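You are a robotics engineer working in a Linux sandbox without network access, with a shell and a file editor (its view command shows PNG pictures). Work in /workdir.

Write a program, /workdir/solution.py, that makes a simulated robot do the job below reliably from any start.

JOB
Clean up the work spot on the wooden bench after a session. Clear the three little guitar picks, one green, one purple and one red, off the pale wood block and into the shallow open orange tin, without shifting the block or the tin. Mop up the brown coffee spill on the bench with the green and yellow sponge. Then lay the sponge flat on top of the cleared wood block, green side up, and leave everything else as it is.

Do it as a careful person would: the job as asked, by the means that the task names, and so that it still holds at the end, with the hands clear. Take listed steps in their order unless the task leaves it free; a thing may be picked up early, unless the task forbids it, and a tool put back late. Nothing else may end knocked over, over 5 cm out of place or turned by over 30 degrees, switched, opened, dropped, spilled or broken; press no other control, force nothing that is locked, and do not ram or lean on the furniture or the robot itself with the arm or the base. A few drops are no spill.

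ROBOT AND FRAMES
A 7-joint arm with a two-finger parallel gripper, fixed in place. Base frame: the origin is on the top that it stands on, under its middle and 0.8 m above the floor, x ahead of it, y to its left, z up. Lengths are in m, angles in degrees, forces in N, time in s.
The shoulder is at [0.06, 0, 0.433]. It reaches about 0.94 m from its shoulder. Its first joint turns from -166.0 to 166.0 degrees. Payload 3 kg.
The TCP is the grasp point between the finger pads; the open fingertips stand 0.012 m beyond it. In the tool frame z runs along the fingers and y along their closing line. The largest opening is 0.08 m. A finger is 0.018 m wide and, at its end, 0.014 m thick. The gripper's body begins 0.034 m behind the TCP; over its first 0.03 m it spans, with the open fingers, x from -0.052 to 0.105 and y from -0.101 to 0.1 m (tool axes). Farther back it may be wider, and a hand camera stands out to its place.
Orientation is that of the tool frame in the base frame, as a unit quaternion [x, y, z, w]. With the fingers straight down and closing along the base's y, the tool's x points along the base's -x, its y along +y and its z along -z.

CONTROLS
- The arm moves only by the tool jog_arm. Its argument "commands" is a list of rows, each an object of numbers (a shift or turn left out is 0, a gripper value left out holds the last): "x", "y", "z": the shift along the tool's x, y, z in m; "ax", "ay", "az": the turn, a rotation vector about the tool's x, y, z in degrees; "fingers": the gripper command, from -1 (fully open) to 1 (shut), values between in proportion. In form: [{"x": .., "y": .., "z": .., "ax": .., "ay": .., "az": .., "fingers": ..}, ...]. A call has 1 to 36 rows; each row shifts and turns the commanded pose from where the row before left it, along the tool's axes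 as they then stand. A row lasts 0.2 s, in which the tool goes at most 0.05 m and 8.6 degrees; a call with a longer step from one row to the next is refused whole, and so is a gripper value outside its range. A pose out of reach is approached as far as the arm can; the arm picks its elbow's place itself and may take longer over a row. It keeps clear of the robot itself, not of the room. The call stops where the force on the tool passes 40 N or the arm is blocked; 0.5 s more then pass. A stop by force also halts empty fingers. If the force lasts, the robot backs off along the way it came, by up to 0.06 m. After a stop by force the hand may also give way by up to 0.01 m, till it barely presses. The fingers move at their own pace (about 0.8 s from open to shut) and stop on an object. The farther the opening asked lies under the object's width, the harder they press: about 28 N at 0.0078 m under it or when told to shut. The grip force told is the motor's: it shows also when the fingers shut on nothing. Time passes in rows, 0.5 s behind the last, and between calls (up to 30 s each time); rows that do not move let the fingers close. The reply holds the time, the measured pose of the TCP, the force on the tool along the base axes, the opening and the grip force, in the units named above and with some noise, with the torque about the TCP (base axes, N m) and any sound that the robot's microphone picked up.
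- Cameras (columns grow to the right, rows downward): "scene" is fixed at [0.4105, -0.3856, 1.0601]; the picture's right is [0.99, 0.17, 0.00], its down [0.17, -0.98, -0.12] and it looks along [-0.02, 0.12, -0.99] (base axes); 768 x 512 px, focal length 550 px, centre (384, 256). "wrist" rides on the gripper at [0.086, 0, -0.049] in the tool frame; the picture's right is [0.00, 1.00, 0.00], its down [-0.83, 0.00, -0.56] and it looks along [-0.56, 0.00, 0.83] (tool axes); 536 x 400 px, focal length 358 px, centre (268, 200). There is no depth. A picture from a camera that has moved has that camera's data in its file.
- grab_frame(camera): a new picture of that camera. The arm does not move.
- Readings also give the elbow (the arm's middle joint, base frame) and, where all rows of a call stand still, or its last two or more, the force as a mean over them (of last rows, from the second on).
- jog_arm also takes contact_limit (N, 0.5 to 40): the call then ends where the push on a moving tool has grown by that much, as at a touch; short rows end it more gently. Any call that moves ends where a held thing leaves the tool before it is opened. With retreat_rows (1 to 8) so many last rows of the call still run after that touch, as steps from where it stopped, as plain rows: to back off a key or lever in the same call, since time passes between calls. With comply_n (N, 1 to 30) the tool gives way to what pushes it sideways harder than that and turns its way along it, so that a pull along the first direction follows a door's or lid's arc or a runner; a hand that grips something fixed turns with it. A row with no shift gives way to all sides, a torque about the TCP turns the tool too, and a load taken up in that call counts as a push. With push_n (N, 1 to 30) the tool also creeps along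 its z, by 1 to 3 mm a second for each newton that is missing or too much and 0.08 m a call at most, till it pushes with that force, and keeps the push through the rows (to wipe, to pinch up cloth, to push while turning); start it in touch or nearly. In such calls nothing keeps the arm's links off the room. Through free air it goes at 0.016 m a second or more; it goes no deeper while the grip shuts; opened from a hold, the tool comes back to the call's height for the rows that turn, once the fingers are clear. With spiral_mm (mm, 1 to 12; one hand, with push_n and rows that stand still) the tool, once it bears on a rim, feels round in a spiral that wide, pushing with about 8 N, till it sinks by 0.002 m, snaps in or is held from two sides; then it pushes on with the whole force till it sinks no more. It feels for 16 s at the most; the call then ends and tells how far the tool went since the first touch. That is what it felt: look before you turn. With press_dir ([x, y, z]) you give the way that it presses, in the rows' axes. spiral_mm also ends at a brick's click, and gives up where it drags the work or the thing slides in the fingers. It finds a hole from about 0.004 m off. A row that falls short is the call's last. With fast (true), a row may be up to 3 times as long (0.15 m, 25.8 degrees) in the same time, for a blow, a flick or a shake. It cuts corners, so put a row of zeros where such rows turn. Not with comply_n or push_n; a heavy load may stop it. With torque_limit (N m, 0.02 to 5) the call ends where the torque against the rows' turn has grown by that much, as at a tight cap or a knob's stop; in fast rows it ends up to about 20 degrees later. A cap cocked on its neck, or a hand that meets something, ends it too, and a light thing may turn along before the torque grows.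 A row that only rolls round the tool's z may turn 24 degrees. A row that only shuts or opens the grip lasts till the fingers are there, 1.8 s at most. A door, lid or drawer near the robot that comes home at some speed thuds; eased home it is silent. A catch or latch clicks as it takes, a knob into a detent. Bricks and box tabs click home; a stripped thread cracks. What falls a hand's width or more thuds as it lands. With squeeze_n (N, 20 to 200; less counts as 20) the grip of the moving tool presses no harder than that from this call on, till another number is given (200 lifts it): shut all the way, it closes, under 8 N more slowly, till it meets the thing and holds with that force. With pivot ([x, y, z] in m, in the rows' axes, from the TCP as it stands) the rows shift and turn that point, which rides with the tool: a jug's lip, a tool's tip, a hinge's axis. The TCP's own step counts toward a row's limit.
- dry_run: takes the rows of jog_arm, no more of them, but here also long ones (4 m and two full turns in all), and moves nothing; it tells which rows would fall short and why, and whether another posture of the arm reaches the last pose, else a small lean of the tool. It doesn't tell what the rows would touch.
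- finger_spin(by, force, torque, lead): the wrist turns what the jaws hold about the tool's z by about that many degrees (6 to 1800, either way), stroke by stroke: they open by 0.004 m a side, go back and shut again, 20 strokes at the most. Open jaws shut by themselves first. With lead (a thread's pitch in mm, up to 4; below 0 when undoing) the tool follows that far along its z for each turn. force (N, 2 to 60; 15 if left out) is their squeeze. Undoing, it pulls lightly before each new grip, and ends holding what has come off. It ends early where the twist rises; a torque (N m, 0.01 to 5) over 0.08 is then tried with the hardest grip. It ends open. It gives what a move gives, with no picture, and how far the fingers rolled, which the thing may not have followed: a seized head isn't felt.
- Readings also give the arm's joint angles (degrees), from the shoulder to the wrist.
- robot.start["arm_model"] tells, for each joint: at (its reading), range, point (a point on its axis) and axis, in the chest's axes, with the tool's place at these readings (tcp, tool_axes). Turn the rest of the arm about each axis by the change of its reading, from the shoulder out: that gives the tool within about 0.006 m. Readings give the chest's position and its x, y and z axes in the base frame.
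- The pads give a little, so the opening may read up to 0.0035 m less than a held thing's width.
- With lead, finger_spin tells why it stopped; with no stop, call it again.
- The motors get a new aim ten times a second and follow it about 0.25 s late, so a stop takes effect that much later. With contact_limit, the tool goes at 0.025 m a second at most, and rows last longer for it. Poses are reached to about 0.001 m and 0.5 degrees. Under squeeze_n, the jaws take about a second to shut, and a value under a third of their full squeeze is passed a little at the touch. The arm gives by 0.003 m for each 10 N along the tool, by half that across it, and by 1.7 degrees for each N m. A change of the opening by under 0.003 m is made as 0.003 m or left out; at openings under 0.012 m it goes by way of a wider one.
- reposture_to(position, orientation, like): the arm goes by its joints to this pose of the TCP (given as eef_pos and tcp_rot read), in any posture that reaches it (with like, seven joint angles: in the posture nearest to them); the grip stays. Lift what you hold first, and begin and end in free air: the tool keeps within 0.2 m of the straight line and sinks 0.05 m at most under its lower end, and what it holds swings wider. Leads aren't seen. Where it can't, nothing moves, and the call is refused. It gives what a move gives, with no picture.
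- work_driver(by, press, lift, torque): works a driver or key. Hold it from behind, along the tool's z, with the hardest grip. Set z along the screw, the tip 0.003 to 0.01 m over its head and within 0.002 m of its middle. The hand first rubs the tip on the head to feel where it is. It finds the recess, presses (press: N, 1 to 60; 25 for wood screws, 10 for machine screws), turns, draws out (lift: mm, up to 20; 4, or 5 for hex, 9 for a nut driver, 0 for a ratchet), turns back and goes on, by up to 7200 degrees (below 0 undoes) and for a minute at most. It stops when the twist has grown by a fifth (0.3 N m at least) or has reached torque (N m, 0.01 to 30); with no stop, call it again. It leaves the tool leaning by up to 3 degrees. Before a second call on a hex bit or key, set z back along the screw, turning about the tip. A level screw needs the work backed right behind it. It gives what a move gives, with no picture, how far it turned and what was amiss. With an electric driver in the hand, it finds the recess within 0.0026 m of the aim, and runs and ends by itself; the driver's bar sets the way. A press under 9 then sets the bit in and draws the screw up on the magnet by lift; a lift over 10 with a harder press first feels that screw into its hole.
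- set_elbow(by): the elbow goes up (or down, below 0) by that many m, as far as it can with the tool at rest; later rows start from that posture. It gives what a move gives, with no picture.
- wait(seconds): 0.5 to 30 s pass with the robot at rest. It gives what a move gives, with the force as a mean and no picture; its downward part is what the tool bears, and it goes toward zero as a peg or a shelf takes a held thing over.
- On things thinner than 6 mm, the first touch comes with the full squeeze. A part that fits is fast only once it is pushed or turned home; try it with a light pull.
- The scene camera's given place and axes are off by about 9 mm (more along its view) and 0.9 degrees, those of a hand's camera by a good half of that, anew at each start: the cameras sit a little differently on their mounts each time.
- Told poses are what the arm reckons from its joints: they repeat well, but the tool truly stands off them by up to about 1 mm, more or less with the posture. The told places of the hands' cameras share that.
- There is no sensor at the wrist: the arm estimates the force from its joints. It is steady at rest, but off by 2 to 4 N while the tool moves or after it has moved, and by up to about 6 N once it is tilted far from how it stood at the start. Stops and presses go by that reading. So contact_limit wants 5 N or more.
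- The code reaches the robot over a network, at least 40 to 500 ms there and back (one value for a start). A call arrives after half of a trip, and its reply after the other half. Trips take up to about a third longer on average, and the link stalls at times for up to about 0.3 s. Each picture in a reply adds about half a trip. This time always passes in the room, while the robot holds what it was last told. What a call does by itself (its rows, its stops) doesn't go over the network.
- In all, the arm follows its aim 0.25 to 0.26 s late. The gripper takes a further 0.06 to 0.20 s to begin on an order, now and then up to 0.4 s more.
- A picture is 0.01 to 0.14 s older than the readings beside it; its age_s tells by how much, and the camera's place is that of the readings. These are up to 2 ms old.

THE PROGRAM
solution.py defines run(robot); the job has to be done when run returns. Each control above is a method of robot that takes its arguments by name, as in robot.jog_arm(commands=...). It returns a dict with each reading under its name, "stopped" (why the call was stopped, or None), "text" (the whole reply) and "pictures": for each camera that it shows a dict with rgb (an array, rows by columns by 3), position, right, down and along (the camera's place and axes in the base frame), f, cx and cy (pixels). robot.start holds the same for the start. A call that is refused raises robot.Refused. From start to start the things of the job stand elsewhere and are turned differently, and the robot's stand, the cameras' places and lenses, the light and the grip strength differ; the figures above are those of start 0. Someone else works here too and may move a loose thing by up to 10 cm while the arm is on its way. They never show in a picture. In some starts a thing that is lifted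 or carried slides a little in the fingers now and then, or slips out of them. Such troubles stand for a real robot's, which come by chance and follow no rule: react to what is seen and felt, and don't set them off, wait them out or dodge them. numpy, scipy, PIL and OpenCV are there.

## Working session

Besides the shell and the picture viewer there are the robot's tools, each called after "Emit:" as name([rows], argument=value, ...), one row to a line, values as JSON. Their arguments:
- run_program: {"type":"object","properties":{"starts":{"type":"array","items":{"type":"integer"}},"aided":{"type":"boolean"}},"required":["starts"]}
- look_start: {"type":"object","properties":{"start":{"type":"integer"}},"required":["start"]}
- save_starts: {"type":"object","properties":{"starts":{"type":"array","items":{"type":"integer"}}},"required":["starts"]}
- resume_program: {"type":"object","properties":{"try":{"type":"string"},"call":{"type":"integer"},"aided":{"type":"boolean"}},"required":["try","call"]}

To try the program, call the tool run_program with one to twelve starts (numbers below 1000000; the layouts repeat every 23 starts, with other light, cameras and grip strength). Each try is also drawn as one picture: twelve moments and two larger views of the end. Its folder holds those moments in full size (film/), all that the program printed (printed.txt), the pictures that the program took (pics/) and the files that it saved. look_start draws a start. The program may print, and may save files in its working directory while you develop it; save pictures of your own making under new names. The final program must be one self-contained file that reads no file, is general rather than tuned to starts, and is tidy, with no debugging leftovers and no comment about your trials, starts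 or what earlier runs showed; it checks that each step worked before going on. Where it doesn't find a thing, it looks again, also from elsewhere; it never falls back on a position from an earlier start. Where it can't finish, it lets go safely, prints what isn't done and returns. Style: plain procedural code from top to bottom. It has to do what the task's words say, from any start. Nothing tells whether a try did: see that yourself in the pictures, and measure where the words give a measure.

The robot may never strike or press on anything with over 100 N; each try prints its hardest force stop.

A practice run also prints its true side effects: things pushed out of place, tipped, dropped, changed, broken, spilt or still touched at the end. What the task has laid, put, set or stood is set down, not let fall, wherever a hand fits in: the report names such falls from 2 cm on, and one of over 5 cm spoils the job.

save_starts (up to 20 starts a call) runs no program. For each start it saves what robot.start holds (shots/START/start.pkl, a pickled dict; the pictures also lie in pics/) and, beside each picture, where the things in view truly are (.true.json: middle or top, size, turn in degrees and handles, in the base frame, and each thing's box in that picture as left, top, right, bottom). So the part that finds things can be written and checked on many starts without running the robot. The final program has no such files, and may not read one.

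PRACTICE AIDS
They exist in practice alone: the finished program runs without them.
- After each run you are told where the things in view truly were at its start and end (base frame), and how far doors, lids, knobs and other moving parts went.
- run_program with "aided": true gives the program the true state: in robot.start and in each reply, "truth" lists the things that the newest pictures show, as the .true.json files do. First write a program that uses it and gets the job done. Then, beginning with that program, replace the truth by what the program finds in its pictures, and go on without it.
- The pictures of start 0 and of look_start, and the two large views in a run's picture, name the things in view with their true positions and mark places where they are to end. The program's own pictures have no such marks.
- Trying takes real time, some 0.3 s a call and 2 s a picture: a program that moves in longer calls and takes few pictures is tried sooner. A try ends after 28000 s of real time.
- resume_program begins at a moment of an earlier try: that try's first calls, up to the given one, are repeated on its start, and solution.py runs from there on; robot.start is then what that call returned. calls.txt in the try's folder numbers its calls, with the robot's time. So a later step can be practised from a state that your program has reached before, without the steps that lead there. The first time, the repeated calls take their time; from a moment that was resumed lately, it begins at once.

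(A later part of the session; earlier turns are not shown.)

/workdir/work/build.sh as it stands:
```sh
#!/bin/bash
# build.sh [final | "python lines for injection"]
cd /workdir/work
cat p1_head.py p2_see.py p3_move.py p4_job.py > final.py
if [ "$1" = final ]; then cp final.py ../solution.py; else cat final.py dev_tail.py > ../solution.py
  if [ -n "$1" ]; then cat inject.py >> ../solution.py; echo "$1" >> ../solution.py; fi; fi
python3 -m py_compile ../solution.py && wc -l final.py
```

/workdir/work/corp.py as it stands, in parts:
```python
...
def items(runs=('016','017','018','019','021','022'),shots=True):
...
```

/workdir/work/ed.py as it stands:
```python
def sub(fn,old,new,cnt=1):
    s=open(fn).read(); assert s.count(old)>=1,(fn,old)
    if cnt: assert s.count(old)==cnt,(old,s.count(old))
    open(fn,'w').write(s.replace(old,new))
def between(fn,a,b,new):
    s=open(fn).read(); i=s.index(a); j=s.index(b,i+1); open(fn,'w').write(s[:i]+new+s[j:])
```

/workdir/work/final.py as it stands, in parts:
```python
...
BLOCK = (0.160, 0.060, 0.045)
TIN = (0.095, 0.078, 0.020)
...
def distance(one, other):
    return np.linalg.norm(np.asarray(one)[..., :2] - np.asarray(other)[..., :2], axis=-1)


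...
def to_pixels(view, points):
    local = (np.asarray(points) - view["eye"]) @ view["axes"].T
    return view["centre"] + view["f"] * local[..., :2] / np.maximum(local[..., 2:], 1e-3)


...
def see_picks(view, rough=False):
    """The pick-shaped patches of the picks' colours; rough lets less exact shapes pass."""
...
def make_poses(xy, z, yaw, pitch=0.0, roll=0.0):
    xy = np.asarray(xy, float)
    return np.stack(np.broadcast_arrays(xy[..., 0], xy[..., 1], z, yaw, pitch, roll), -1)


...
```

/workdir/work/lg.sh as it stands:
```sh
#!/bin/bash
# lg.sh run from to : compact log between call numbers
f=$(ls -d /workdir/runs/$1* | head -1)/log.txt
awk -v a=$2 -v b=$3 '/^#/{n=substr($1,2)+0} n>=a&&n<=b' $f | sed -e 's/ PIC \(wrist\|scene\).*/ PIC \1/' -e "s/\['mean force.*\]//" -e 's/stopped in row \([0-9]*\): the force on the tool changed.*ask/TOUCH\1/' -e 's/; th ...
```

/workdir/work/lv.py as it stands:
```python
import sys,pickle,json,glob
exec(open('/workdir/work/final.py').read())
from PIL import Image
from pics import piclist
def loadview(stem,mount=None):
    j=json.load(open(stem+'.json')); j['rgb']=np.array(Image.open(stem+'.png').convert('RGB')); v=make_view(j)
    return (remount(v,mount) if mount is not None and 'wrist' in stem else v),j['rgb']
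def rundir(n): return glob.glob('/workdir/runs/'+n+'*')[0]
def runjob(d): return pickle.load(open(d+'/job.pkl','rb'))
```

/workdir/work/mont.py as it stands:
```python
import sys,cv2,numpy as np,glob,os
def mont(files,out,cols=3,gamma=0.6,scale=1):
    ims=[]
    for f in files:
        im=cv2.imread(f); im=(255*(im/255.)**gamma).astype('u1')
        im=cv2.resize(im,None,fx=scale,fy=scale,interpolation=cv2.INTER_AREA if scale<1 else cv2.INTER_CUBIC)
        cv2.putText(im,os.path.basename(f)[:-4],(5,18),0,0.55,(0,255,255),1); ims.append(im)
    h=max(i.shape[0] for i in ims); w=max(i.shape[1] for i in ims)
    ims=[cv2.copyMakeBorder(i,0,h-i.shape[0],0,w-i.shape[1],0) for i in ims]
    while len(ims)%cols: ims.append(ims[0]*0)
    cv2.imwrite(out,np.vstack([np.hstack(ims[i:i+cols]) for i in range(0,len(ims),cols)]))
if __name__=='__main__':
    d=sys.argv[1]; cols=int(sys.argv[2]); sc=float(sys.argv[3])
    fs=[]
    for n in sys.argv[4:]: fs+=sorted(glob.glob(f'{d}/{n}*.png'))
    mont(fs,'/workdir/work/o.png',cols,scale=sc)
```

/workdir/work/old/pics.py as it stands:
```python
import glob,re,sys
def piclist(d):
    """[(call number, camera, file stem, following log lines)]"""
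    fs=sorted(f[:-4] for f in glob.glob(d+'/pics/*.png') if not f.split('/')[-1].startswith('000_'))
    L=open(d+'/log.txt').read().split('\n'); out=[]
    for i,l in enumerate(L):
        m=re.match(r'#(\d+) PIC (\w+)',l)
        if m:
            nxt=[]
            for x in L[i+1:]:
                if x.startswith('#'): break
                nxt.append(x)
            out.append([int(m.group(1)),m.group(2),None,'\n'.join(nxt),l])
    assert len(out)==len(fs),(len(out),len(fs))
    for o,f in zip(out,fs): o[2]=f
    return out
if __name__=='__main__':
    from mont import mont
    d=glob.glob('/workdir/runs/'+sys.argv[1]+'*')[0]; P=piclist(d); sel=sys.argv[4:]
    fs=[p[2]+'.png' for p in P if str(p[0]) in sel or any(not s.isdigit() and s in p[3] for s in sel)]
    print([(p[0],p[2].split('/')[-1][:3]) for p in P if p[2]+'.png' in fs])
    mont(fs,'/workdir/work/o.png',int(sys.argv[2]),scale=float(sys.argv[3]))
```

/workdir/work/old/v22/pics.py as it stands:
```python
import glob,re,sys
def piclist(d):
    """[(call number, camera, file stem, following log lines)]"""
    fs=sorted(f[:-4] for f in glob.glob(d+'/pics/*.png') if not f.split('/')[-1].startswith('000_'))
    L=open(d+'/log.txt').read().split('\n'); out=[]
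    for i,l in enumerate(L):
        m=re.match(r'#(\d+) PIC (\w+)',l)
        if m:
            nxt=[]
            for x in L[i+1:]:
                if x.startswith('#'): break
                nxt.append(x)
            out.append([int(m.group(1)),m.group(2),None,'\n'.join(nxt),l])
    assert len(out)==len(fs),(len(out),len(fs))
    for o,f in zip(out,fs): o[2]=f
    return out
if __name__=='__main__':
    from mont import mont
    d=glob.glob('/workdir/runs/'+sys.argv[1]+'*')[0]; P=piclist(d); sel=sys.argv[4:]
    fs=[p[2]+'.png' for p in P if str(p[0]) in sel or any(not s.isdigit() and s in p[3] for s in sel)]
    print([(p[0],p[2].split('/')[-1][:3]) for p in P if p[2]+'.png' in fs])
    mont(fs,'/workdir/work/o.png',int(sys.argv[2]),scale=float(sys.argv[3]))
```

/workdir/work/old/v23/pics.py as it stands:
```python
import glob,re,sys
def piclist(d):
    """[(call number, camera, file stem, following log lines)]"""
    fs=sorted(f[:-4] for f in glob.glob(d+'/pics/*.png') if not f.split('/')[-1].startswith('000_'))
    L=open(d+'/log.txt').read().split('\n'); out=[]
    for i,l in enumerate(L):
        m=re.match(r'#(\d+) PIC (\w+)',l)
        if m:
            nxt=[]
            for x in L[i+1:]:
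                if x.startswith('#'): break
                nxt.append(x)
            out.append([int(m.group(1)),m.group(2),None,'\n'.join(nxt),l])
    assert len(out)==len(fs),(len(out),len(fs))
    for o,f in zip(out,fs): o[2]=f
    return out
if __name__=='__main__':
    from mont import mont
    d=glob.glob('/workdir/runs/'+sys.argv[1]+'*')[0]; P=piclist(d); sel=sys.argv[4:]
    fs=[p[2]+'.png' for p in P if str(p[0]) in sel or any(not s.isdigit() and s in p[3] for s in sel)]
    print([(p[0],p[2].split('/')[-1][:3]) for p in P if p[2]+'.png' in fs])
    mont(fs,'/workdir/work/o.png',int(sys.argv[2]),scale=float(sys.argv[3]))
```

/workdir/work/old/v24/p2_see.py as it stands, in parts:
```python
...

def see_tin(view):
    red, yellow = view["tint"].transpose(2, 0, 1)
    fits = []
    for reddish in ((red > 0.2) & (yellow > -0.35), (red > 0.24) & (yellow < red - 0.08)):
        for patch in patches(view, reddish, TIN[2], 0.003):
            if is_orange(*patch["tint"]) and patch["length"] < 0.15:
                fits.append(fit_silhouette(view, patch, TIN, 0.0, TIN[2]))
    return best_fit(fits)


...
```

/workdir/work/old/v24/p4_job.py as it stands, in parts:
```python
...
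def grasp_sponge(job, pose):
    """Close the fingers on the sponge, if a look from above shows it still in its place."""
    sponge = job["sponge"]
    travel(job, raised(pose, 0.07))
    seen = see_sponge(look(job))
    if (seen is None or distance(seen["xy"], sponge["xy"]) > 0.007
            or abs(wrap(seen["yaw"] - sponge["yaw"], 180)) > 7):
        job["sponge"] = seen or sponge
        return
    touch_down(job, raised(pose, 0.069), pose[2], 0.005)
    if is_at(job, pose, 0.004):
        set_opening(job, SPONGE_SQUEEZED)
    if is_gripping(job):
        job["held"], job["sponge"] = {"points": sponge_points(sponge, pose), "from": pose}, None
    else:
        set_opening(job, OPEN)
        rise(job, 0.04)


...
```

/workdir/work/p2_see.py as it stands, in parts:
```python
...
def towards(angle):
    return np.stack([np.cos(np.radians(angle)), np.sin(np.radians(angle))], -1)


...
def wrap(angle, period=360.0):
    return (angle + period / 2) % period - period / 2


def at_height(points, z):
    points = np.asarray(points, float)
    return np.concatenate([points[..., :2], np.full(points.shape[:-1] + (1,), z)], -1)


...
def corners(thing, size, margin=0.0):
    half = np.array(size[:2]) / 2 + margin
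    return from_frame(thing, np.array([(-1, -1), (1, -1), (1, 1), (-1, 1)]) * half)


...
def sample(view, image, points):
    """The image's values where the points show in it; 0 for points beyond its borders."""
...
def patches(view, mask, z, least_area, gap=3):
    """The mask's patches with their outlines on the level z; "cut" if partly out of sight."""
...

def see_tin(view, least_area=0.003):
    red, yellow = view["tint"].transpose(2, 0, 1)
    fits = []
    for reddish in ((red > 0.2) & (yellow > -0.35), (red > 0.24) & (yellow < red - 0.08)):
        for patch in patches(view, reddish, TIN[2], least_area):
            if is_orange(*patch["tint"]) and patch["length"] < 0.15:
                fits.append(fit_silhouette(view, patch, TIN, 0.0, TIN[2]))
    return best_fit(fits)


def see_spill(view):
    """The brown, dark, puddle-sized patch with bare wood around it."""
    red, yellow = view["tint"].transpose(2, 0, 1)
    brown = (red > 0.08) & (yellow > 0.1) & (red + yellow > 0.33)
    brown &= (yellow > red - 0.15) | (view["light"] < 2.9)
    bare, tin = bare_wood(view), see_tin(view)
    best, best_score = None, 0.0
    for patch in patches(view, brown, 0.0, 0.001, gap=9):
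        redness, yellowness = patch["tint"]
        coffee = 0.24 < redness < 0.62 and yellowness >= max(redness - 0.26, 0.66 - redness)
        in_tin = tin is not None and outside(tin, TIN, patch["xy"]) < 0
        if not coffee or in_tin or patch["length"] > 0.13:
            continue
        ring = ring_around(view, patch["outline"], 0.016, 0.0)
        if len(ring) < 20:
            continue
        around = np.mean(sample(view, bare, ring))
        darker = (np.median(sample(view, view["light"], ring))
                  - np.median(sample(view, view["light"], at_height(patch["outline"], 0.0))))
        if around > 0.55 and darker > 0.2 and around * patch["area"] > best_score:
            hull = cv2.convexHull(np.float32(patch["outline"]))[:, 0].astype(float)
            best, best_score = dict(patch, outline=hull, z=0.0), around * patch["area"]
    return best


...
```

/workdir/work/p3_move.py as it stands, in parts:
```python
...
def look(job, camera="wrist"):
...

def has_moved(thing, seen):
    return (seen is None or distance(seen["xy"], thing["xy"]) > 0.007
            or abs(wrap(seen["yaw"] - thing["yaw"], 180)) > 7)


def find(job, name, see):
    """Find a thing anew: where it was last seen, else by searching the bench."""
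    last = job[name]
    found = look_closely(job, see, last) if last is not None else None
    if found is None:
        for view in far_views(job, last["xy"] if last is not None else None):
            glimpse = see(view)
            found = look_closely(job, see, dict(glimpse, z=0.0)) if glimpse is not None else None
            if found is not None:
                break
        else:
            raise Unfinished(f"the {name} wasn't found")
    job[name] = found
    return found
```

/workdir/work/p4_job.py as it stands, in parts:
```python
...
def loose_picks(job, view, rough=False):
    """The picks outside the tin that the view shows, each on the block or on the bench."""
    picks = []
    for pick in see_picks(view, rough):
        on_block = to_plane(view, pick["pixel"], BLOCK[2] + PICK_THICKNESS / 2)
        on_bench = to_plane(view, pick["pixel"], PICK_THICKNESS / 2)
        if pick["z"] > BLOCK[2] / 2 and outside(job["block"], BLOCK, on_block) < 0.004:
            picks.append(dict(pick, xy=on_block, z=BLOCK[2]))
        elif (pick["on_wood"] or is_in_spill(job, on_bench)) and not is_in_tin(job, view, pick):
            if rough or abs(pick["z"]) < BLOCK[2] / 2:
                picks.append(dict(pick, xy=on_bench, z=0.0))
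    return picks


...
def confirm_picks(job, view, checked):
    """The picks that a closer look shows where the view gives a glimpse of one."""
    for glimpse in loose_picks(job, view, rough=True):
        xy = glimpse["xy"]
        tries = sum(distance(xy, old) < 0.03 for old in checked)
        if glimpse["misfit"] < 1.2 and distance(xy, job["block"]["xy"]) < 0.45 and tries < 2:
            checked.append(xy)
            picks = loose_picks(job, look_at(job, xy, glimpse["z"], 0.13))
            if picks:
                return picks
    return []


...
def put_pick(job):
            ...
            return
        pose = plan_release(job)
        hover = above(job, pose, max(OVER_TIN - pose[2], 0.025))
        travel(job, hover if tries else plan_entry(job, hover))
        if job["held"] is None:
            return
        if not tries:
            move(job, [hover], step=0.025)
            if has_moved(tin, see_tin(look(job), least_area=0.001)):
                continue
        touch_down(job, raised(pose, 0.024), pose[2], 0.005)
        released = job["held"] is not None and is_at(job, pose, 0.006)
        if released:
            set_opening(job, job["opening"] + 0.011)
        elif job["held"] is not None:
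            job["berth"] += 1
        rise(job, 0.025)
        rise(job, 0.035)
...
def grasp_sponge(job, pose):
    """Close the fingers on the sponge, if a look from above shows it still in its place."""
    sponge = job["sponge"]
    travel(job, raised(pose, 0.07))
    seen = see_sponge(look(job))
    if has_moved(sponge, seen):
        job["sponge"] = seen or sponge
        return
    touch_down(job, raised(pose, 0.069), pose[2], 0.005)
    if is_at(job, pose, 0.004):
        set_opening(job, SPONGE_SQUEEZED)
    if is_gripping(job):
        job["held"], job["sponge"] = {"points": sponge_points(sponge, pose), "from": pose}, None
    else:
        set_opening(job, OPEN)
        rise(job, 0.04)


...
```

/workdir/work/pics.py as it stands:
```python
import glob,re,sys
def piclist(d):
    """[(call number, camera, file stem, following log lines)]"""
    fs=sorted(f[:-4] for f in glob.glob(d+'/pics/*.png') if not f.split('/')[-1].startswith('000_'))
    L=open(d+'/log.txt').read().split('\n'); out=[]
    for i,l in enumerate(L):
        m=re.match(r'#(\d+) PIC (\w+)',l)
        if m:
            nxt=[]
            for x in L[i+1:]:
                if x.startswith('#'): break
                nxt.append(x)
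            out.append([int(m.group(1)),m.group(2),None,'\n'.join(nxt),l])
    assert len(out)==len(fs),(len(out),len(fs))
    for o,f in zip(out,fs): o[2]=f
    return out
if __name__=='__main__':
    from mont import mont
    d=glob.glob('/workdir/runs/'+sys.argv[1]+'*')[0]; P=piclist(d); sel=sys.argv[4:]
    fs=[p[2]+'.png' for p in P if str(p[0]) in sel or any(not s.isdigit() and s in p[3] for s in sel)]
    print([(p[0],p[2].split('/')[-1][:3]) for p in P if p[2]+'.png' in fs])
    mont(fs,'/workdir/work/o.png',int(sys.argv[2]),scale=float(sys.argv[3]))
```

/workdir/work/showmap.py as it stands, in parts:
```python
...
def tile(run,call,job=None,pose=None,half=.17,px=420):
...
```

```bash
cd /workdir/work; ./lg.sh 041_start234 166 192 170; python3 pics.py 041_start234 3 0.6 see_stain | cut -c1-300
```

```text
#166 36  push pres t242.2 [0.2911,-0.0829,0.0196] y-30 p-12 F [-4.4,4.2,4.9] op 0.0359 g 8.7 q [-24,39,0,162,-10,-9,-164]   
#167 4  push pres t243.7 [0.3054,-0.054,0.0204] y-30 p-12 F [-2.1,-4.5,5.0] op 0.0362 g 8.6 q [-20,38,2,162,-8,-8,-160]   
#168 36  push pres t251.5 [0.2913,-0.0827,0.0198] y-30 p-12 F [-3.4,2.8,6.8] op 0.0359 g 8.1 q [-23,39,-3,162,-18,-9,-158]   
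#169 4  push pres t253.0 [0.305,-0.0532,0.0204] y-30 p-12 F [-2.4,-3.3,2.9] op 0.0362 g 8.6 q [-19,39,0,161,-16,-8,-154]   
#170 2  t254.1 [0.3042,-0.0521,0.0537] y-30 p-12 F [-0.6,0.7,0.0] op 0.0359 g 8.3 q [-22,30,2,165,-17,-4,-154]   
  = wipe  -> True
#171 4  t255.6 [0.3649,-0.0658,0.1702] y-30 p-0 F [-1.1,1.3,-0.3] op 0.0359 g 8.0 q [-37,2,24,171,-2,8,-161]   
#172 repo 0  t257.1 [0.366,-0.0624,0.1697] y-53 p0 F [-2.2,-0.3,-0.5] op 0.0359 g 7.8 q [-16,2,3,171,-3,8,-136]   
#173 repo 0  t258.7 [0.3663,-0.0596,0.1699] y-84 p-0 F [-1.7,0.7,1.7] op 0.0359 g 8.3 q [-13,2,2,171,0,8,-108]   
#174 repo 0  t260.3 [0.3672,-0.0567,0.1698] y245 p-0 F [-2.5,-0.3,1.6] op 0.0359 g 8.3 q [-11,2,0,171,0,8,-76]   
#175 repo 0  t261.9 [0.3678,-0.0527,0.1699] y214 p-0 F [-1.8,-0.9,-0.5] op 0.0359 g 8.4 q [-8,2,-2,171,0,7,-44]   
#176 repo 0  t263.6 [0.3682,-0.0495,0.1703] y183 p-0 F [-1.9,-0.9,-0.2] op 0.0359 g 8.3 q [-5,2,-4,171,-1,7,-12]   
#177 PIC wrist
  = see_stain  -> 0 clean 0.39 shown 0.39
#178 1  t264.9 [0.3682,-0.0497,0.1702] y183 p0 F [-1.3,-1.3,0.2] op 0.0359 g 8.5 q [-6,2,-3,171,4,8,-15]   
#179 repo 0  t266.1 [0.368,-0.0502,0.1712] y198 p0 F [-2.3,1.4,1.6] op 0.0359 g 8.7 q [-7,1,-3,171,0,8,-27]   
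#180 repo 0  t267.6 [0.3678,-0.053,0.1707] y228 p-0 F [-2.6,-0.1,0.1] op 0.0359 g 8.3 q [-9,2,-1,171,0,8,-58]   
#181 repo 0  t269.2 [0.367,-0.0553,0.17] y258 p-0 F [-2.4,0.8,0.5] op 0.0359 g 8.2 q [-11,2,1,171,0,8,-88]   
#182 PIC wrist
  = see_stain  -> 0 clean 0.48 shown 0.48
#183 repo 0  t270.6 [0.3709,-0.0245,0.1701] y268 p-0 F [0.6,0.4,1.9] op 0.0359 g 8.1 q [-8,2,4,171,-1,8,-92]   
#184 PIC wrist
  = see_stain  -> 0 clean 0.72 shown 0.72
#185 repo 0  t272.6 [0.3699,-0.0354,0.1705] y238 p-0 F [-0.2,2.5,1.2] op 0.0359 g 7.5 q [-7,1,1,171,0,8,-65]   
#186 repo 0  t274.2 [0.3683,-0.0466,0.1701] y208 p-0 F [-1.5,-0.8,0.7] op 0.0359 g 9.2 q [-7,2,-2,171,1,7,-38]   
#187 repo 0  t275.7 [0.3667,-0.0572,0.1702] y179 p-0 F [-1.4,0.9,2.1] op 0.0359 g 8.3 q [-6,2,-5,171,1,7,-10]   
#188 PIC wrist
  = see_stain  -> 0 clean 0.39 shown 0.39
#189 repo 0  t277.6 [0.3638,-0.0716,0.1701] y149 p0 F [-1.5,1.4,0.6] op 0.0359 g 8.6 q [-5,2,-8,171,2,8,17]   
#190 repo 0  t279.2 [0.3601,-0.0862,0.1706] y119 p0 F [-1.2,2.7,1.1] op 0.0359 g 8.5 q [-4,2,-11,171,3,8,43]   
#191 repo 0  t280.7 [0.355,-0.1007,0.1703] y89 p0 F [-1.1,0.7,1.8] op 0.0359 g 8.0 q [-4,2,-14,171,4,8,70]   
#192 PIC wrist
  = see_stain  -> 0 clean 0.66 shown 0.66
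>> set_sponge_down
[(177, '208'), (182, '214'), (184, '216'), (188, '220'), (192, '225'), (230, '267'), (235, '272'), (237, '274'), (241, '279'), (246, '284'), (284, '325'), (288, '330'), (290, '332'), (296, '338'), (300, '342'), (338, '383'), (342, '387'), (344, '389'), (348, '393'), (352, '398')]
```

```bash
cd /workdir/work; ./lg.sh 041_start225 108 160 190 | grep -v "= pinch\|repo 0" | head -60; python3 pics.py 041_start225 3 0.7 72 78 89 93
```

```text
#108 1  t149.6 [0.0977,0.2809,0.0599] y97 p0 F [0.8,-0.8,0.9] op 0.08 g 0.0 q [86,32,-5,166,-8,-18,-188]   
#109 6  t151.5 [0.1013,0.3122,0.28] y97 p0 F [-0.2,-0.5,-1.7] op 0.08 g 0.1 q [74,-26,11,170,8,35,-201]   
#113 3  t157.1 [0.3966,0.1399,0.1647] y32 p0 F [-0.5,-1.4,0.3] op 0.08 g 0.1 q [24,8,-1,162,1,10,-190]   
#114 PIC wrist
  = loose_picks  -> [{yaw:100.1,z:0,mf:0.1666,colour:purple,on_wood:True,xy:[0.4961,0.0789]}]
>> hover_over_pick
#121 3  t168.8 [0.4907,0.0778,0.0621] y209 p0 F [-0.8,-1.0,0.6] op 0.08 g 0.0 q [10,34,0,142,-1,4,-18]   
#122 PIC wrist
  = loose_picks  -> [{yaw:99.79,z:0,mf:0.1757,colour:purple,on_wood:True,xy:[0.4976,0.0785]}]
  = hover_over_pick  -> {yaw:99.79,z:0,mf:0.1757,colour:purple,on_wood:True,xy:[0.4976,0.0785],pinch:[0.4922,0.0771,0.0123,208.7878,0.0,0.0],width:0.02458}
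>> take_pick
#123 1  t171.4 [0.4905,0.0777,0.0624] y209 p0 F [-0.7,-1.2,0.3] op 0.032 g 0.1 q [10,34,0,143,-1,3,-18]   
#124 3  t172.6 [0.4929,0.0765,0.0192] y209 p0 F [-1.0,-0.4,0.4] op 0.032 g 0.0 q [10,42,0,138,-1,0,-18]   
#125 13  cont t175.5 [0.4917,0.0774,0.0124] y209 p-0 F [-1.1,-1.2,0.7] op 0.032 g 0.0 q [10,44,0,138,-1,-2,-18] TOUCH11  
#126 1  t176.5 [0.4917,0.0778,0.0125] y209 p-1 F [-0.6,-1.5,-0.5] op 0.0234 g 15.0 q [10,44,0,138,-1,-2,-18]   
#127 2  t177.5 [0.4912,0.0774,0.0425] y209 p-0 F [-0.2,-0.5,-1.1] op 0.0234 g 15.4 q [10,38,0,141,-1,0,-18]   
  = take_pick  -> None
>> put_pick
  = plan_release  -> [0.0979,0.2814,0.0183,457.564,0.0,0.0]
  = plan_entry  -> [0.0979,0.2814,0.06,457.564,0.0,0.0]
#128 6  t180.0 [0.4921,0.0767,0.2801] y209 p0 F [-0.7,-0.6,-1.0] op 0.0234 g 15.1 q [8,-4,2,148,0,35,-19]   
#137 6  t192.6 [0.0974,0.2812,0.0599] y97 p0 F [0.8,-0.1,1.9] op 0.0234 g 14.4 q [86,32,-6,166,-10,-19,-186]   
#138 1  t193.4 [0.0982,0.2821,0.06] y98 p0 F [0.6,-0.5,2.0] op 0.0234 g 15.1 q [86,32,-6,166,-11,-18,-187]   
#139 PIC wrist
  = see_tin  -> {xy:[0.107,0.2665],yaw:128.3,z:0,cut:True,mf:1.191}
#140 9  cont t196.2 [0.0975,0.2812,0.0184] y97 p0 F [0.6,-0.2,1.2] op 0.0234 g 14.7 q [87,43,-6,161,-10,-24,-186]   
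#141 1  t197.2 [0.0975,0.2811,0.0184] y97 p0 F [0.5,-0.2,1.1] op 0.0316 g 0.0 q [87,43,-6,161,-10,-24,-186]   
#142 1  t198.1 [0.0974,0.2807,0.0434] y97 p0 F [0.3,-0.1,-1.5] op 0.0316 g 0.1 q [87,37,-7,164,-11,-21,-185]   
#143 2  t199.3 [0.0974,0.2815,0.0785] y97 p0 F [-1.0,-1.1,-0.5] op 0.0316 g 0.0 q [87,27,-7,168,-12,-15,-185]   
#144 1  t200.5 [0.0974,0.2817,0.0785] y97 p0 F [-1.0,-1.1,-0.4] op 0.08 g 0.0 q [87,27,-7,168,-12,-15,-185]   
#145 5  t202.2 [0.1012,0.3121,0.2747] y97 p-0 F [0.6,-0.6,-1.2] op 0.08 g 0.0 q [73,-25,12,170,9,34,-201]   
#148 4  t206.5 [0.1228,0.2914,0.1298] y50 p-0 F [0.2,-0.6,-0.2] op 0.08 g 0.1 q [78,12,0,171,-2,-3,-151]   
#149 PIC wrist
  = see_tin  -> {xy:[0.1072,0.2687],yaw:128.2,z:0,mf:1.666}
  = loose_picks  -> []
  = put_pick  -> None
#150 3  t208.8 [0.1271,0.3101,0.2204] y50 p0 F [0.6,0.1,-0.4] op 0.08 g 0.0 q [76,-11,2,171,1,20,-153]   
#154 2  t213.9 [0.4003,0.1272,0.1652] y-8 p-0 F [-1.1,-1.7,0.4] op 0.08 g 0.1 q [22,8,-2,162,1,11,-153]   
#155 PIC wrist
  = loose_picks  -> []
>> tin_shows_all_picks
#156 3  t216.6 [0.3995,0.1272,0.2801] y-8 p-0 F [-0.4,-0.3,-1.6] op 0.08 g 0.1 q [22,-16,-2,162,-1,34,-151]   
#160 4  t222.1 [0.1246,0.2913,0.1304] y50 p-0 F [0.1,-1.0,-1.1] op 0.08 g 0.2 q [77,12,1,171,2,-2,-154]   
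[(72, '088'), (78, '095'), (89, '108'), (93, '113')]
```

View /workdir/work/o.png

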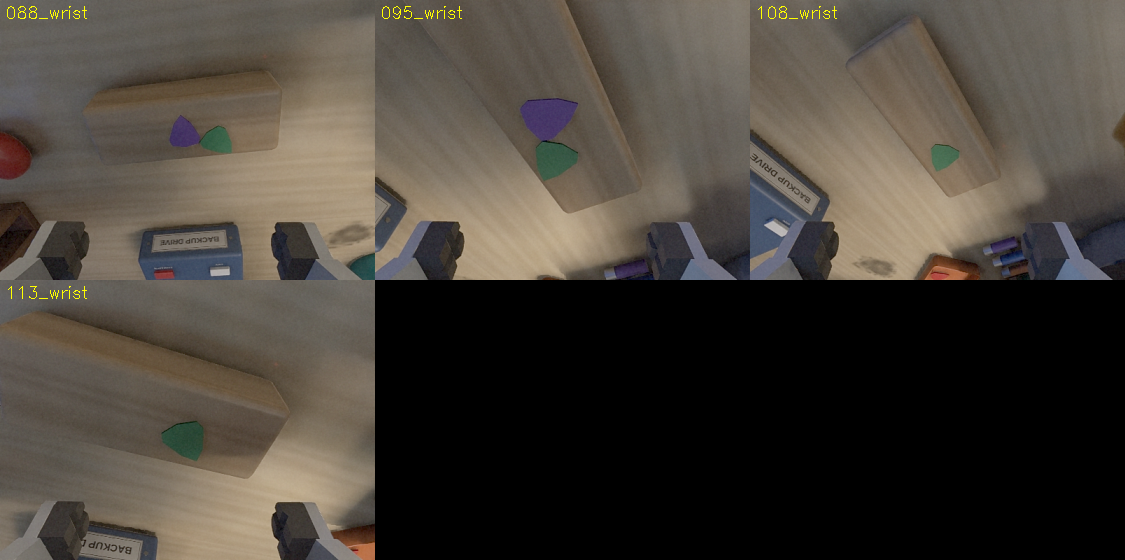

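```bash
cd /workdir/work; cat > t_s1.py <<'E'
exec(open('lv.py').read())
d=rundir('041_start225'); job=runjob(d); P=piclist(d); T=np.array([0.045,0.45,0.001]); keep=[]
for n,cam,stem,nxt,l in P:
    if n<106: continue
    v,rgb=loadview(stem,job['mount']); px=to_pixels(v,T); H,W=rgb.shape[:2]
    if 0<px[0]<W and 0<px[1]<H:
        near=[(p['colour'],round(p['misfit'],2),p['on_wood'],round(p['z'],3)) for p in see_picks(v,True) if np.linalg.norm(p['pixel']-px)<25]
        print(n,cam,px.round(),near,nxt[:150].replace('\n',' ')); keep.append(str(n))
print(' '.join(keep))
E
python3 t_s1.py
```

```text
172 wrist [443. 124.] [('green', np.float64(0.21), np.True_, np.float64(-0.018))] 
178 wrist [352. 341.] [('green', np.float64(0.3), np.True_, np.float64(-0.023))] 
184 wrist [ 98. 253.] []   = tin_shows_all_picks  -> False (1.0s) >> search_picks >> find_block
189 wrist [511. 369.] [('green', np.float64(0.58), np.True_, np.float64(-0.066))] 
205 wrist [347. 240.] [('green', np.float64(0.31), np.True_, np.float64(-0.028))]   = loose_picks  -> [{yaw:204.8,z:0,misfit:0.3066,colour:green,on_wood:True,xy:[0.0471,0.4465]}] (0.3s)
213 wrist [366. 238.] [('green', np.float64(0.31), np.True_, np.float64(-0.027))]   = loose_picks  -> [{yaw:207.6,z:0,misfit:0.3122,colour:green,on_wood:True,xy:[0.0471,0.4464]},{yaw:5.589,z:0,misfit:1.075,colour:purple,on_wood:True
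220 wrist [108. 251.] []   = loose_picks  -> [{yaw:296.7,z:0,misfit:1.541,colour:red,on_wood:True,xy:[-0.029,0.2079]}] (0.4s)
232 wrist [115. 265.] []   = loose_picks  -> [{yaw:157.1,z:0,misfit:1.07,colour:red,on_wood:True,xy:[-0.0294,0.2114]},{yaw:288.2,z:0,misfit:1.141,colour:red,on_wood:True,xy:[-
253 wrist [445. 126.] [('green', np.float64(0.25), np.True_, np.float64(-0.018))]   = loose_picks  -> [{yaw:206.2,z:0,misfit:0.2471,colour:green,on_wood:True,xy:[0.0469,0.4472]}] (0.4s)
265 wrist [449. 110.] [('green', np.float64(0.24), np.True_, np.float64(-0.018))]   = loose_picks  -> [{yaw:205.4,z:0,misfit:0.2387,colour:green,on_wood:True,xy:[0.0468,0.4468]}] (0.5s)
296 scene [334. 451.] []   = loose_picks  -> [{yaw:134.5,z:0,misfit:0.6576,colour:green,on_wood:True,xy:[0.1697,0.4863]},{yaw:197.1,z:0,misfit:1.066,colour:purple,on_wood:True
300 wrist [228. 276.] []   = loose_picks  -> [] (1.2s)
305 wrist [352. 327.] [('green', np.float64(0.34), np.True_, np.float64(-0.026))]   = loose_picks  -> [] (0.7s)
315 scene [334. 451.] [('green', np.float64(0.44), np.True_, np.float64(-0.215))]   = loose_picks  -> [{yaw:208.8,z:0,misfit:0.4437,colour:green,on_wood:True,xy:[0.0479,0.4398]},{yaw:132.8,z:0,misfit:0.9003,colour:green,on_wood:True
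322 wrist [371. 233.] [('green', np.float64(0.31), np.True_, np.float64(-0.029))]   = loose_picks  -> [] (0.7s)
328 scene [334. 451.] []   = loose_picks  -> [{yaw:135.5,z:0,misfit:0.9665,colour:green,on_wood:True,xy:[0.1694,0.4863]},{yaw:184.8,z:0,misfit:1.262,colour:red,on_wood:True,xy
334 wrist [319. 201.] [('green', np.float64(0.32), np.True_, np.float64(-0.04))]   = loose_picks  -> [{yaw:205.1,z:0,misfit:0.319,colour:green,on_wood:True,xy:[0.0469,0.4458]},{yaw:246.1,z:0,misfit:1.422,colour:purple,on_wood:True,
359 wrist [ 35. 385.] []   = loose_picks  -> [{yaw:24.65,z:0,misfit:1.554,colour:green,on_wood:True,xy:[0.1058,0.1505]}] (0.2s)
371 wrist [111. 349.] []   = loose_picks  -> [] (0.6s)
422 wrist [534. 333.] [] 
172 178 184 189 205 213 220 232 253 265 296 300 305 315 322 328 334 359 371 422
```

```bash
cd /workdir/work; python3 pics.py 041_start225 2 1.0 172 253; cat > t_s2.py <<'E'
exec(open('lv.py').read())
d=rundir('041_start225'); job=runjob(d); P=piclist(d)
for n,cam,stem,nxt,l in P:
    if n in(72,78,89,93,114,122,172,253):
        v,rgb=loadview(stem,job['mount']); print(n,round(v['eye'][2],3),[(p['colour'],round(float(p['misfit']),2),round(float(p['z']),3)) for p in see_picks(v)])
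E
python3 t_s2.py
```

```text
[(172, '203'), (253, '291')]
72 0.218 [('purple', 0.18, 0.041), ('green', 0.19, 0.036)]
78 0.16 [('purple', 0.14, 0.044), ('green', 0.17, 0.04)]
89 0.218 [('green', 0.21, 0.035), ('red', 0.71, -0.018)]
93 0.16 [('green', 0.16, 0.04)]
114 0.217 [('purple', 0.17, -0.004)]
122 0.115 [('purple', 0.18, -0.002)]
172 0.254 [('green', 0.21, -0.018), ('purple', 0.3, 0.009)]
253 0.253 [('green', 0.25, -0.018), ('purple', 0.26, 0.011)]
```

View /workdir/work/o.png

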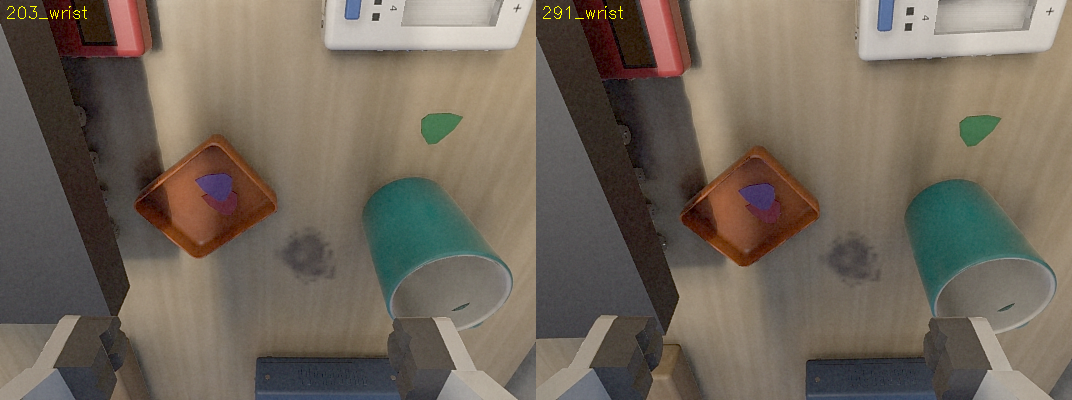

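```bash
cd /workdir/work; python3 - <<'E'
from ed import *
sub('p4_job.py','''        if glimpse["misfit"] < 1.2 and distance(xy, job["block"]["xy"]) < 0.45 and tries < 2:
''','''        near = min(distance(xy, job[name]["xy"]) for name in ("block", "tin")) < 0.45
        if glimpse["misfit"] < 1.2 and near and tries < 2:
''')
sub('p4_job.py','''if rough or abs(pick["z"]) < BLOCK[2] / 2:''','''if rough or -0.04 < pick["z"] < BLOCK[2] / 2:''')
E
cat > carryz.py <<'E'
import re,glob,sys,numpy as np
for d in sorted(sum((glob.glob('../runs/%s*'%a) for a in sys.argv[1:]),[]),key=lambda d:int(d.split('start')[1])%23):
    L=open(d+'/log.txt').read().split('\n'); out=[]; cur=None
    for l in L:
        if l.startswith('>> put_pick'): cur=[]; tag=''
        if cur is not None:
            m=re.match(r'#(\d+) .* t([\d.]+) \[([-\d.]+), ([-\d.]+), ([-\d.]+)\].* op ([\d.]+) g ([-\d.]+)',l)
            if m and float(m[7])>2: cur.append((float(m[2]),float(m[5])))
            if 'plan_release' in l: rel=eval(re.search(r'\[.*\]',l)[0]); tag+='r'
            if 'plan_entry' in l: e=eval(re.search(r'\[.*\]',l)[0]); tag+='D' if np.hypot(e[0]-rel[0],e[1]-rel[1])<.012 else 's'
            if '= put_pick' in l:
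                if cur: out.append('%-4s z%.2f %4.1fs'%(tag,max(z for t,z in cur),cur[-1][0]-cur[0][0]))
                cur=None
    print(d[8:],'L%-2d'%(int(d.split('start')[1])%23),' | '.join(out))
E
python3 carryz.py 041 040; cat showmap.py
```

```text
041_start230 L0  rs   z0.09  7.9s | rsr  z0.13 18.0s | rsr  z0.15 17.7s
041_start231 L1  rD   z0.23 10.1s | rD   z0.28  8.6s | rDr  z0.23 22.4s
041_start232 L2  rs   z0.09  8.2s | rs   z0.09  7.9s | rsr  z0.23 24.7s
041_start233 L3  rs   z0.09  9.7s | rs   z0.09  7.3s | rs   z0.09  8.2s
041_start234 L4  rs   z0.23  8.8s | rD   z0.23  9.9s | rDr  z0.23 19.4s
040_start212 L5       z0.22 10.9s | r    z0.19 16.9s | r    z0.22 21.1s | r    z0.19 25.4s
040_start213 L6  r    z0.19 15.1s | r    z0.16  8.2s | r    z0.13  9.2s
040_start214 L7  r    z0.15 10.9s | r    z0.15 10.5s |      z0.13  0.0s
040_start215 L8  r    z0.19 18.2s | r    z0.19 16.2s | r    z0.24 17.8s
040_start216 L9  r    z0.22 20.6s | r    z0.22 10.8s | r    z0.22 18.4s
040_start217 L10 r    z0.19 15.9s | r    z0.15 20.2s | r    z0.15 12.3s
040_start218 L11 r    z0.19 13.3s | r    z0.19 14.0s | r    z0.15 10.6s
040_start219 L12 r    z0.13 15.3s | r    z0.13 20.7s | r    z0.13 11.6s
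040_start220 L13      z0.21  1.2s | r    z0.22 10.6s | r    z0.21 12.7s
040_start221 L14 r    z0.19 15.2s | r    z0.13  9.9s | r    z0.15 12.6s
040_start222 L15 r    z0.15 14.2s | r    z0.13 10.7s | r    z0.19 15.6s
041_start223 L16 rs   z0.09  8.0s | rs   z0.09  9.7s | rsr  z0.19 19.3s
040_start200 L16 r    z0.19 17.2s | r    z0.19 16.3s | r    z0.19 16.0s
041_start224 L17 rs   z0.11  9.0s | rs   z0.09  6.3s | rs   z0.11  8.2s
041_start225 L18 rs   z0.26  9.9s | rD   z0.26  7.6s | rD   z0.28 16.2s
041_start226 L19 rsr  z0.13 10.5s | rsr  z0.23 20.6s | rsr  z0.15 18.4s
041_start227 L20 rD   z0.23  7.9s | rD   z0.23  8.1s | rD   z0.23 10.4s
041_start228 L21 rs   z0.09  8.0s | rs   z0.09  7.4s | rs   z0.09  5.1s
041_start229 L22 rs   z0.09  4.5s | rs   z0.09 10.7s | rs   z0.09  4.8s
exec(open('clear.py').read().split("if __name__")[0])
def tile(run,call,job=None,pose=None,half=.17,px=420):
    d=rundir(run); job=job or runjob(d); n=int(d.split('start')[1])%23
    p=pose if pose is not None else [q for q in poses(d) if q[0]==call][0][1]
    H=job['heights'].reshape(MAP_COUNT); s=np.linspace(-half,half,px); P=p[:2]+grid(s,-s)
    c=np.round((P-MAP_CORNER)/MAP_CELL).astype(int); h=H[c[:,1],c[:,0]].reshape(px,px)
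    im=cv2.applyColorMap(np.uint8(np.searchsorted(MAP_LEVELS,h)*28),cv2.COLORMAP_JET); im[h==0]=255
    to=lambda Q:np.int32(np.round(((np.atleast_2d(Q)[:,:2]-p[:2])*(1,-1)+half)/2/half*px))
    for o in things(n):
        if o[1]=='cyl': cv2.polylines(im,[to(o[2]+o[3]*towards(np.arange(0,360,10)))],True,(0,0,0),2)
        elif o[1]=='ell': cv2.polylines(im,[to(from_frame(o[2],towards(np.arange(0,360,10))*np.array(o[3][:2])/2))],True,(0,0,0),2)
        else: cv2.polylines(im,[to(corners(o[2],o[3]))],True,(0,0,0),2)
    for k,sz in(('tin',TIN),('block',BLOCK)): cv2.polylines(im,[to(corners(job[k],sz))],True,(0,120,255),1)
    for q in to(place_points(p[None],np.vstack([body_points()[body_points()[:,2]>-.035],finger_points(.08)]))[0]): cv2.circle(im,tuple(map(int,q)),2,(255,0,255),-1)
    cv2.putText(im,'%s z%.3f p%.0f'%(run,p[2],p[4]),(4,14),0,.5,(0,0,0),2); cv2.putText(im,'%s z%.3f p%.0f'%(run,p[2],p[4]),(4,14),0,.5,(255,255,255),1)
    return im
if __name__=='__main__':
    T=[tile(a.split('#')[0],int(a.split('#')[1])) for a in sys.argv[1:]]
    while len(T)%3: T.append(T[0]*0)
    cv2.imwrite('o.png',np.vstack([np.hstack(T[i:i+3]) for i in range(0,len(T),3)]))
```

```bash
cd /workdir/work; cat > t_e1.py <<'E'
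import re,glob,sys,numpy as np
sel={}
for d in sorted(sum((glob.glob('../runs/%s*'%a) for a in sys.argv[1:]),[])):
    L=open(d+'/log.txt').read().split('\n'); last=None; want=False
    for l in L:
        m=re.match(r'#(\d+) PIC',l)
        if m: n=m[1]
        if 'plan_release' in l: rel=np.array(eval(re.search(r'\[.*\]',l)[0]))
        if 'plan_entry' in l: want=True
        if '= put_pick' in l: want=False
        if '= see_tin' in l:
            m=re.search(r'xy:\[([-\d.]+),([-\d.]+)\],yaw:([-\d.e]+).*misfit:([\d.]+)',l); t=np.array(list(map(float,m.groups()))) if m else None
            if want:
                want=False; a=np.radians(rel[3]); ahead=(rel[:2]-last[:2])@(np.cos(a),np.sin(a))
                s='None' if t is None else 'd %.1f mm, turn %.1f mf %.1f'%(np.hypot(*(t[:2]-last[:2]))*1000,(t[2]-last[2]+90)%180-90,t[3])
                bad=t is None or np.hypot(*(t[:2]-last[:2]))>.007 or abs((t[2]-last[2]+90)%180-90)>7
                print(d[8:],'#'+n,'ahead %3.0f pitch %3.0f'%(ahead*1000,rel[4]),s,'<<<' if bad else '')
            elif t is not None: last=t
E
python3 t_e1.py 041
```

```text
041_start223 #49 ahead   7 pitch   0 d 1.4 mm, turn 0.0 mf 1.0 
041_start223 #77 ahead  -0 pitch   0 d 0.8 mm, turn 0.0 mf 0.8 
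041_start223 #104 ahead  15 pitch   0 None <<<
041_start224 #50 ahead  -5 pitch   0 d 0.5 mm, turn 1.1 mf 0.8 
041_start224 #76 ahead  21 pitch   0 d 1.9 mm, turn 0.1 mf 1.0 
041_start224 #103 ahead -21 pitch   0 d 0.5 mm, turn 0.1 mf 0.5 
041_start225 #55 ahead  15 pitch -12 d 3.5 mm, turn 2.4 mf 0.9 
041_start225 #139 ahead  12 pitch   0 d 3.8 mm, turn 0.7 mf 1.2 
041_start226 #47 ahead  14 pitch   0 None <<<
041_start226 #79 ahead  -0 pitch   0 None <<<
041_start226 #116 ahead   4 pitch   0 None <<<
041_start227 #48 ahead  -7 pitch   0 d 2.4 mm, turn -0.4 mf 0.5 
041_start227 #76 ahead -28 pitch   0 d 3.4 mm, turn 0.1 mf 0.4 
041_start227 #107 ahead -15 pitch   0 d 1.4 mm, turn 0.0 mf 0.3 
041_start228 #48 ahead  10 pitch   0 d 1.6 mm, turn 0.0 mf 0.9 
041_start228 #74 ahead   6 pitch   0 d 1.5 mm, turn 0.1 mf 0.8 
041_start228 #98 ahead  10 pitch   0 d 1.6 mm, turn 0.4 mf 0.9 
041_start229 #46 ahead  -3 pitch   0 d 1.8 mm, turn 0.4 mf 0.8 
041_start229 #124 ahead -28 pitch   0 d 1.2 mm, turn -0.2 mf 0.7 
041_start229 #149 ahead -14 pitch   0 d 1.5 mm, turn 0.2 mf 1.0 
041_start230 #47 ahead  -5 pitch   0 d 1.9 mm, turn 0.3 mf 1.0 
041_start230 #72 ahead  21 pitch   0 d 1.1 mm, turn 0.7 mf 1.1 
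041_start230 #105 ahead  12 pitch   0 None <<<
041_start231 #52 ahead  14 pitch   0 d 1.4 mm, turn 0.1 mf 0.8 
041_start231 #82 ahead -21 pitch -12 d 2.3 mm, turn 0.2 mf 0.7 
041_start231 #112 ahead  14 pitch   0 None <<<
041_start232 #52 ahead  14 pitch   0 d 3.1 mm, turn 0.9 mf 1.6 
041_start232 #78 ahead -13 pitch   0 d 2.3 mm, turn -0.6 mf 1.4 
041_start232 #122 ahead  20 pitch   0 None <<<
041_start233 #54 ahead  14 pitch -12 d 2.8 mm, turn 0.5 mf 1.8 
041_start233 #79 ahead  -7 pitch -12 d 2.2 mm, turn 0.0 mf 2.1 
041_start233 #108 ahead   2 pitch   0 d 2.5 mm, turn 1.0 mf 1.5 
041_start234 #55 ahead -20 pitch   0 d 0.8 mm, turn -0.3 mf 0.5 
041_start234 #87 ahead  -3 pitch   0 d 1.0 mm, turn -0.1 mf 0.7 
041_start234 #116 ahead  14 pitch   0 None <<<
```

```bash
cd /workdir/work; python3 - <<'E'
from pics import *
from mont import mont
fs=[]
for r,n in (('223',104),('226',47),('226',79),('226',116),('230',105),('231',112),('232',122),('234',116)):
    fs+=[p[2]+'.png' for p in piclist('../runs/041_start'+r) if p[0]==n]
mont(fs,'o.png',4,scale=.55)
E
```

```text
(no output)
```

View /workdir/work/o.png

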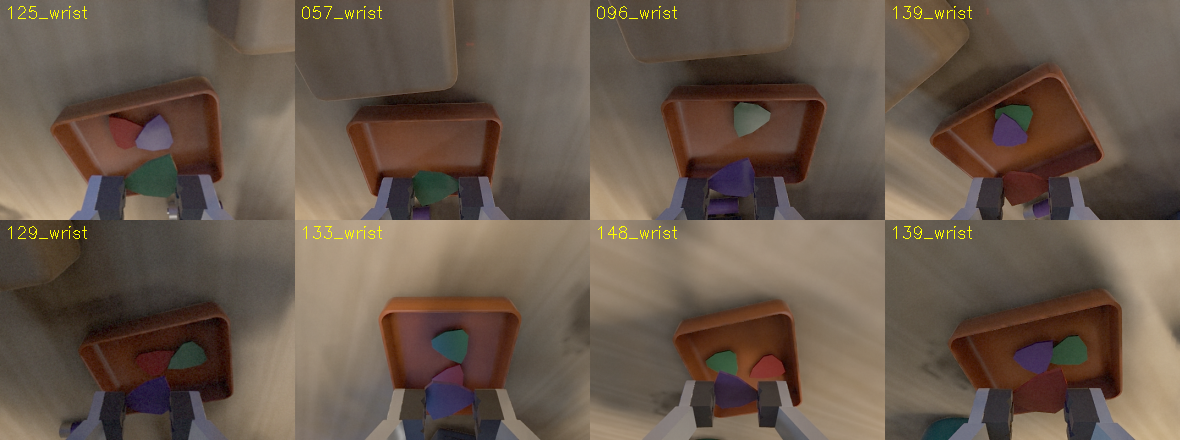

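```bash
cd /workdir/work; python3 - <<'E'
from ed import *
sub('p2_see.py','def see_tin(view, least_area=0.003):','def see_tin(view):')
sub('p2_see.py','patches(view, reddish, TIN[2], least_area)','patches(view, reddish, TIN[2], 0.003)')
sub('p2_see.py','''def see_spill(view):''','''def tin_is_in_place(view, tin):
    """Whether the view is redder just within the tin's edges than just outside them."""
    rings = []
    for margin, z in ((-0.006, TIN[2]), (0.006, TIN[2]), (0.006, 0.0)):
        ends = corners(tin, TIN, margin)
        rings.append(at_height(np.linspace(ends, np.roll(ends, 1, 0), 16)[2:-2], z))
    within, *beyond = sample(view, view["tint"][..., 0], rings)
    redder = (within - np.min(beyond, 0) > 0.12)[sample(view, view["shown"], rings).all(0)]
    return len(redder) > 8 and redder.mean() > 0.8


def see_spill(view):''')
sub('p4_job.py','''            if has_moved(tin, see_tin(look(job), least_area=0.001)):
''','''            if not tin_is_in_place(look(job), tin):
''')
sub('p4_job.py','''    if has_moved(sponge, seen):
''','''    if (seen is None or distance(seen["xy"], sponge["xy"]) > 0.007
            or abs(wrap(seen["yaw"] - sponge["yaw"], 180)) > 7):
''')
between('p3_move.py','def has_moved','def find(','')
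E
./build.sh; cat > t_e2.py <<'E'
exec(open('lv.py').read())
def score(view,tin):
    rings = []
    for margin, z in ((-0.006, TIN[2]), (0.006, TIN[2]), (0.006, 0.0)):
        ends = corners(tin, TIN, margin)
        rings.append(at_height(np.linspace(ends, np.roll(ends, 1, 0), 16)[2:-2], z))
    within, *beyond = sample(view, view["tint"][..., 0], rings)
    redder = (within - np.min(beyond, 0) > 0.12)[sample(view, view["shown"], rings).all(0)]
    return len(redder),redder.mean() if len(redder) else 0
acc={k:[] for k in(8,12,20,40,80)}
for d in sorted(sum((glob.glob('../runs/%s*'%a) for a in sys.argv[1:]),[])):
    job=runjob(d); P={p[0]:p[2] for p in piclist(d)}
    L=open(d+'/log.txt').read().split('\n'); last=None; want=False; out=[]
    for l in L:
        m=re.match(r'#(\d+) PIC',l)
        if 'plan_entry' in l: want=True
        if '= put_pick' in l: want=False
        if m and want:
            want=False; v,_=loadview(P[int(m[1])],job['mount']); v['shown'][268:]=False
            out.append('%d:%.2f'%score(v,last))
            for k in acc: acc[k]+=[tin_is_in_place(v,dict(last,xy=last['xy']+k/1000*towards(a))) for a in range(0,360,30)]
        m=re.search(r'= see_tin.*xy:\[([-\d.]+),([-\d.]+)\],yaw:([-\d.e]+).*cut:False',l)
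        if m: last={'xy':np.array([float(m[1]),float(m[2])]),'yaw':float(m[3])}
    print(d[8:],out)
print({k:round(float(np.mean(v)),3) for k,v in acc.items()})
E
python3 t_e2.py 041
```

```text
1721 final.py
041_start223 ['24:1.00', '26:1.00', '20:1.00']
041_start224 ['26:1.00', '20:1.00', '32:1.00']
041_start225 ['23:1.00', '19:1.00']
041_start226 ['18:1.00', '24:0.92', '23:0.96']
041_start227 ['25:1.00', '20:1.00', '29:1.00']
041_start228 ['22:1.00', '22:0.95', '22:1.00']
041_start229 ['26:1.00', '20:1.00', '30:1.00']
041_start230 ['25:1.00', '18:1.00', '21:1.00']
041_start231 ['22:1.00', '24:1.00', '22:1.00']
041_start232 ['22:1.00', '31:1.00', '19:1.00']
041_start233 ['25:1.00', '32:0.94', '25:0.92']
041_start234 ['23:1.00', '27:1.00', '23:1.00']
{8: 0.54, 12: 0.193, 20: 0.026, 40: 0.017, 80: 0.012}
```

```bash
cd /workdir/work; cat > t_m1.py <<'E'
exec(open('showmap.py').read().split("if __name__=='__main__':\n    T=")[0])
T=[]
for r in ('041_start231','041_start234','041_start227','041_start225','041_start232','041_start226'):
    job=runjob(rundir(r)); xy=(job['tin']['xy']*2+job['block']['xy'])/3
    T.append(tile(r,0,job,make_poses(xy,.09,0.),half=.3,px=440))
cv2.imwrite('o.png',np.vstack([np.hstack(T[i:i+3]) for i in range(0,len(T),3)]))
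E
python3 t_m1.py
```

```text
(no output)
```

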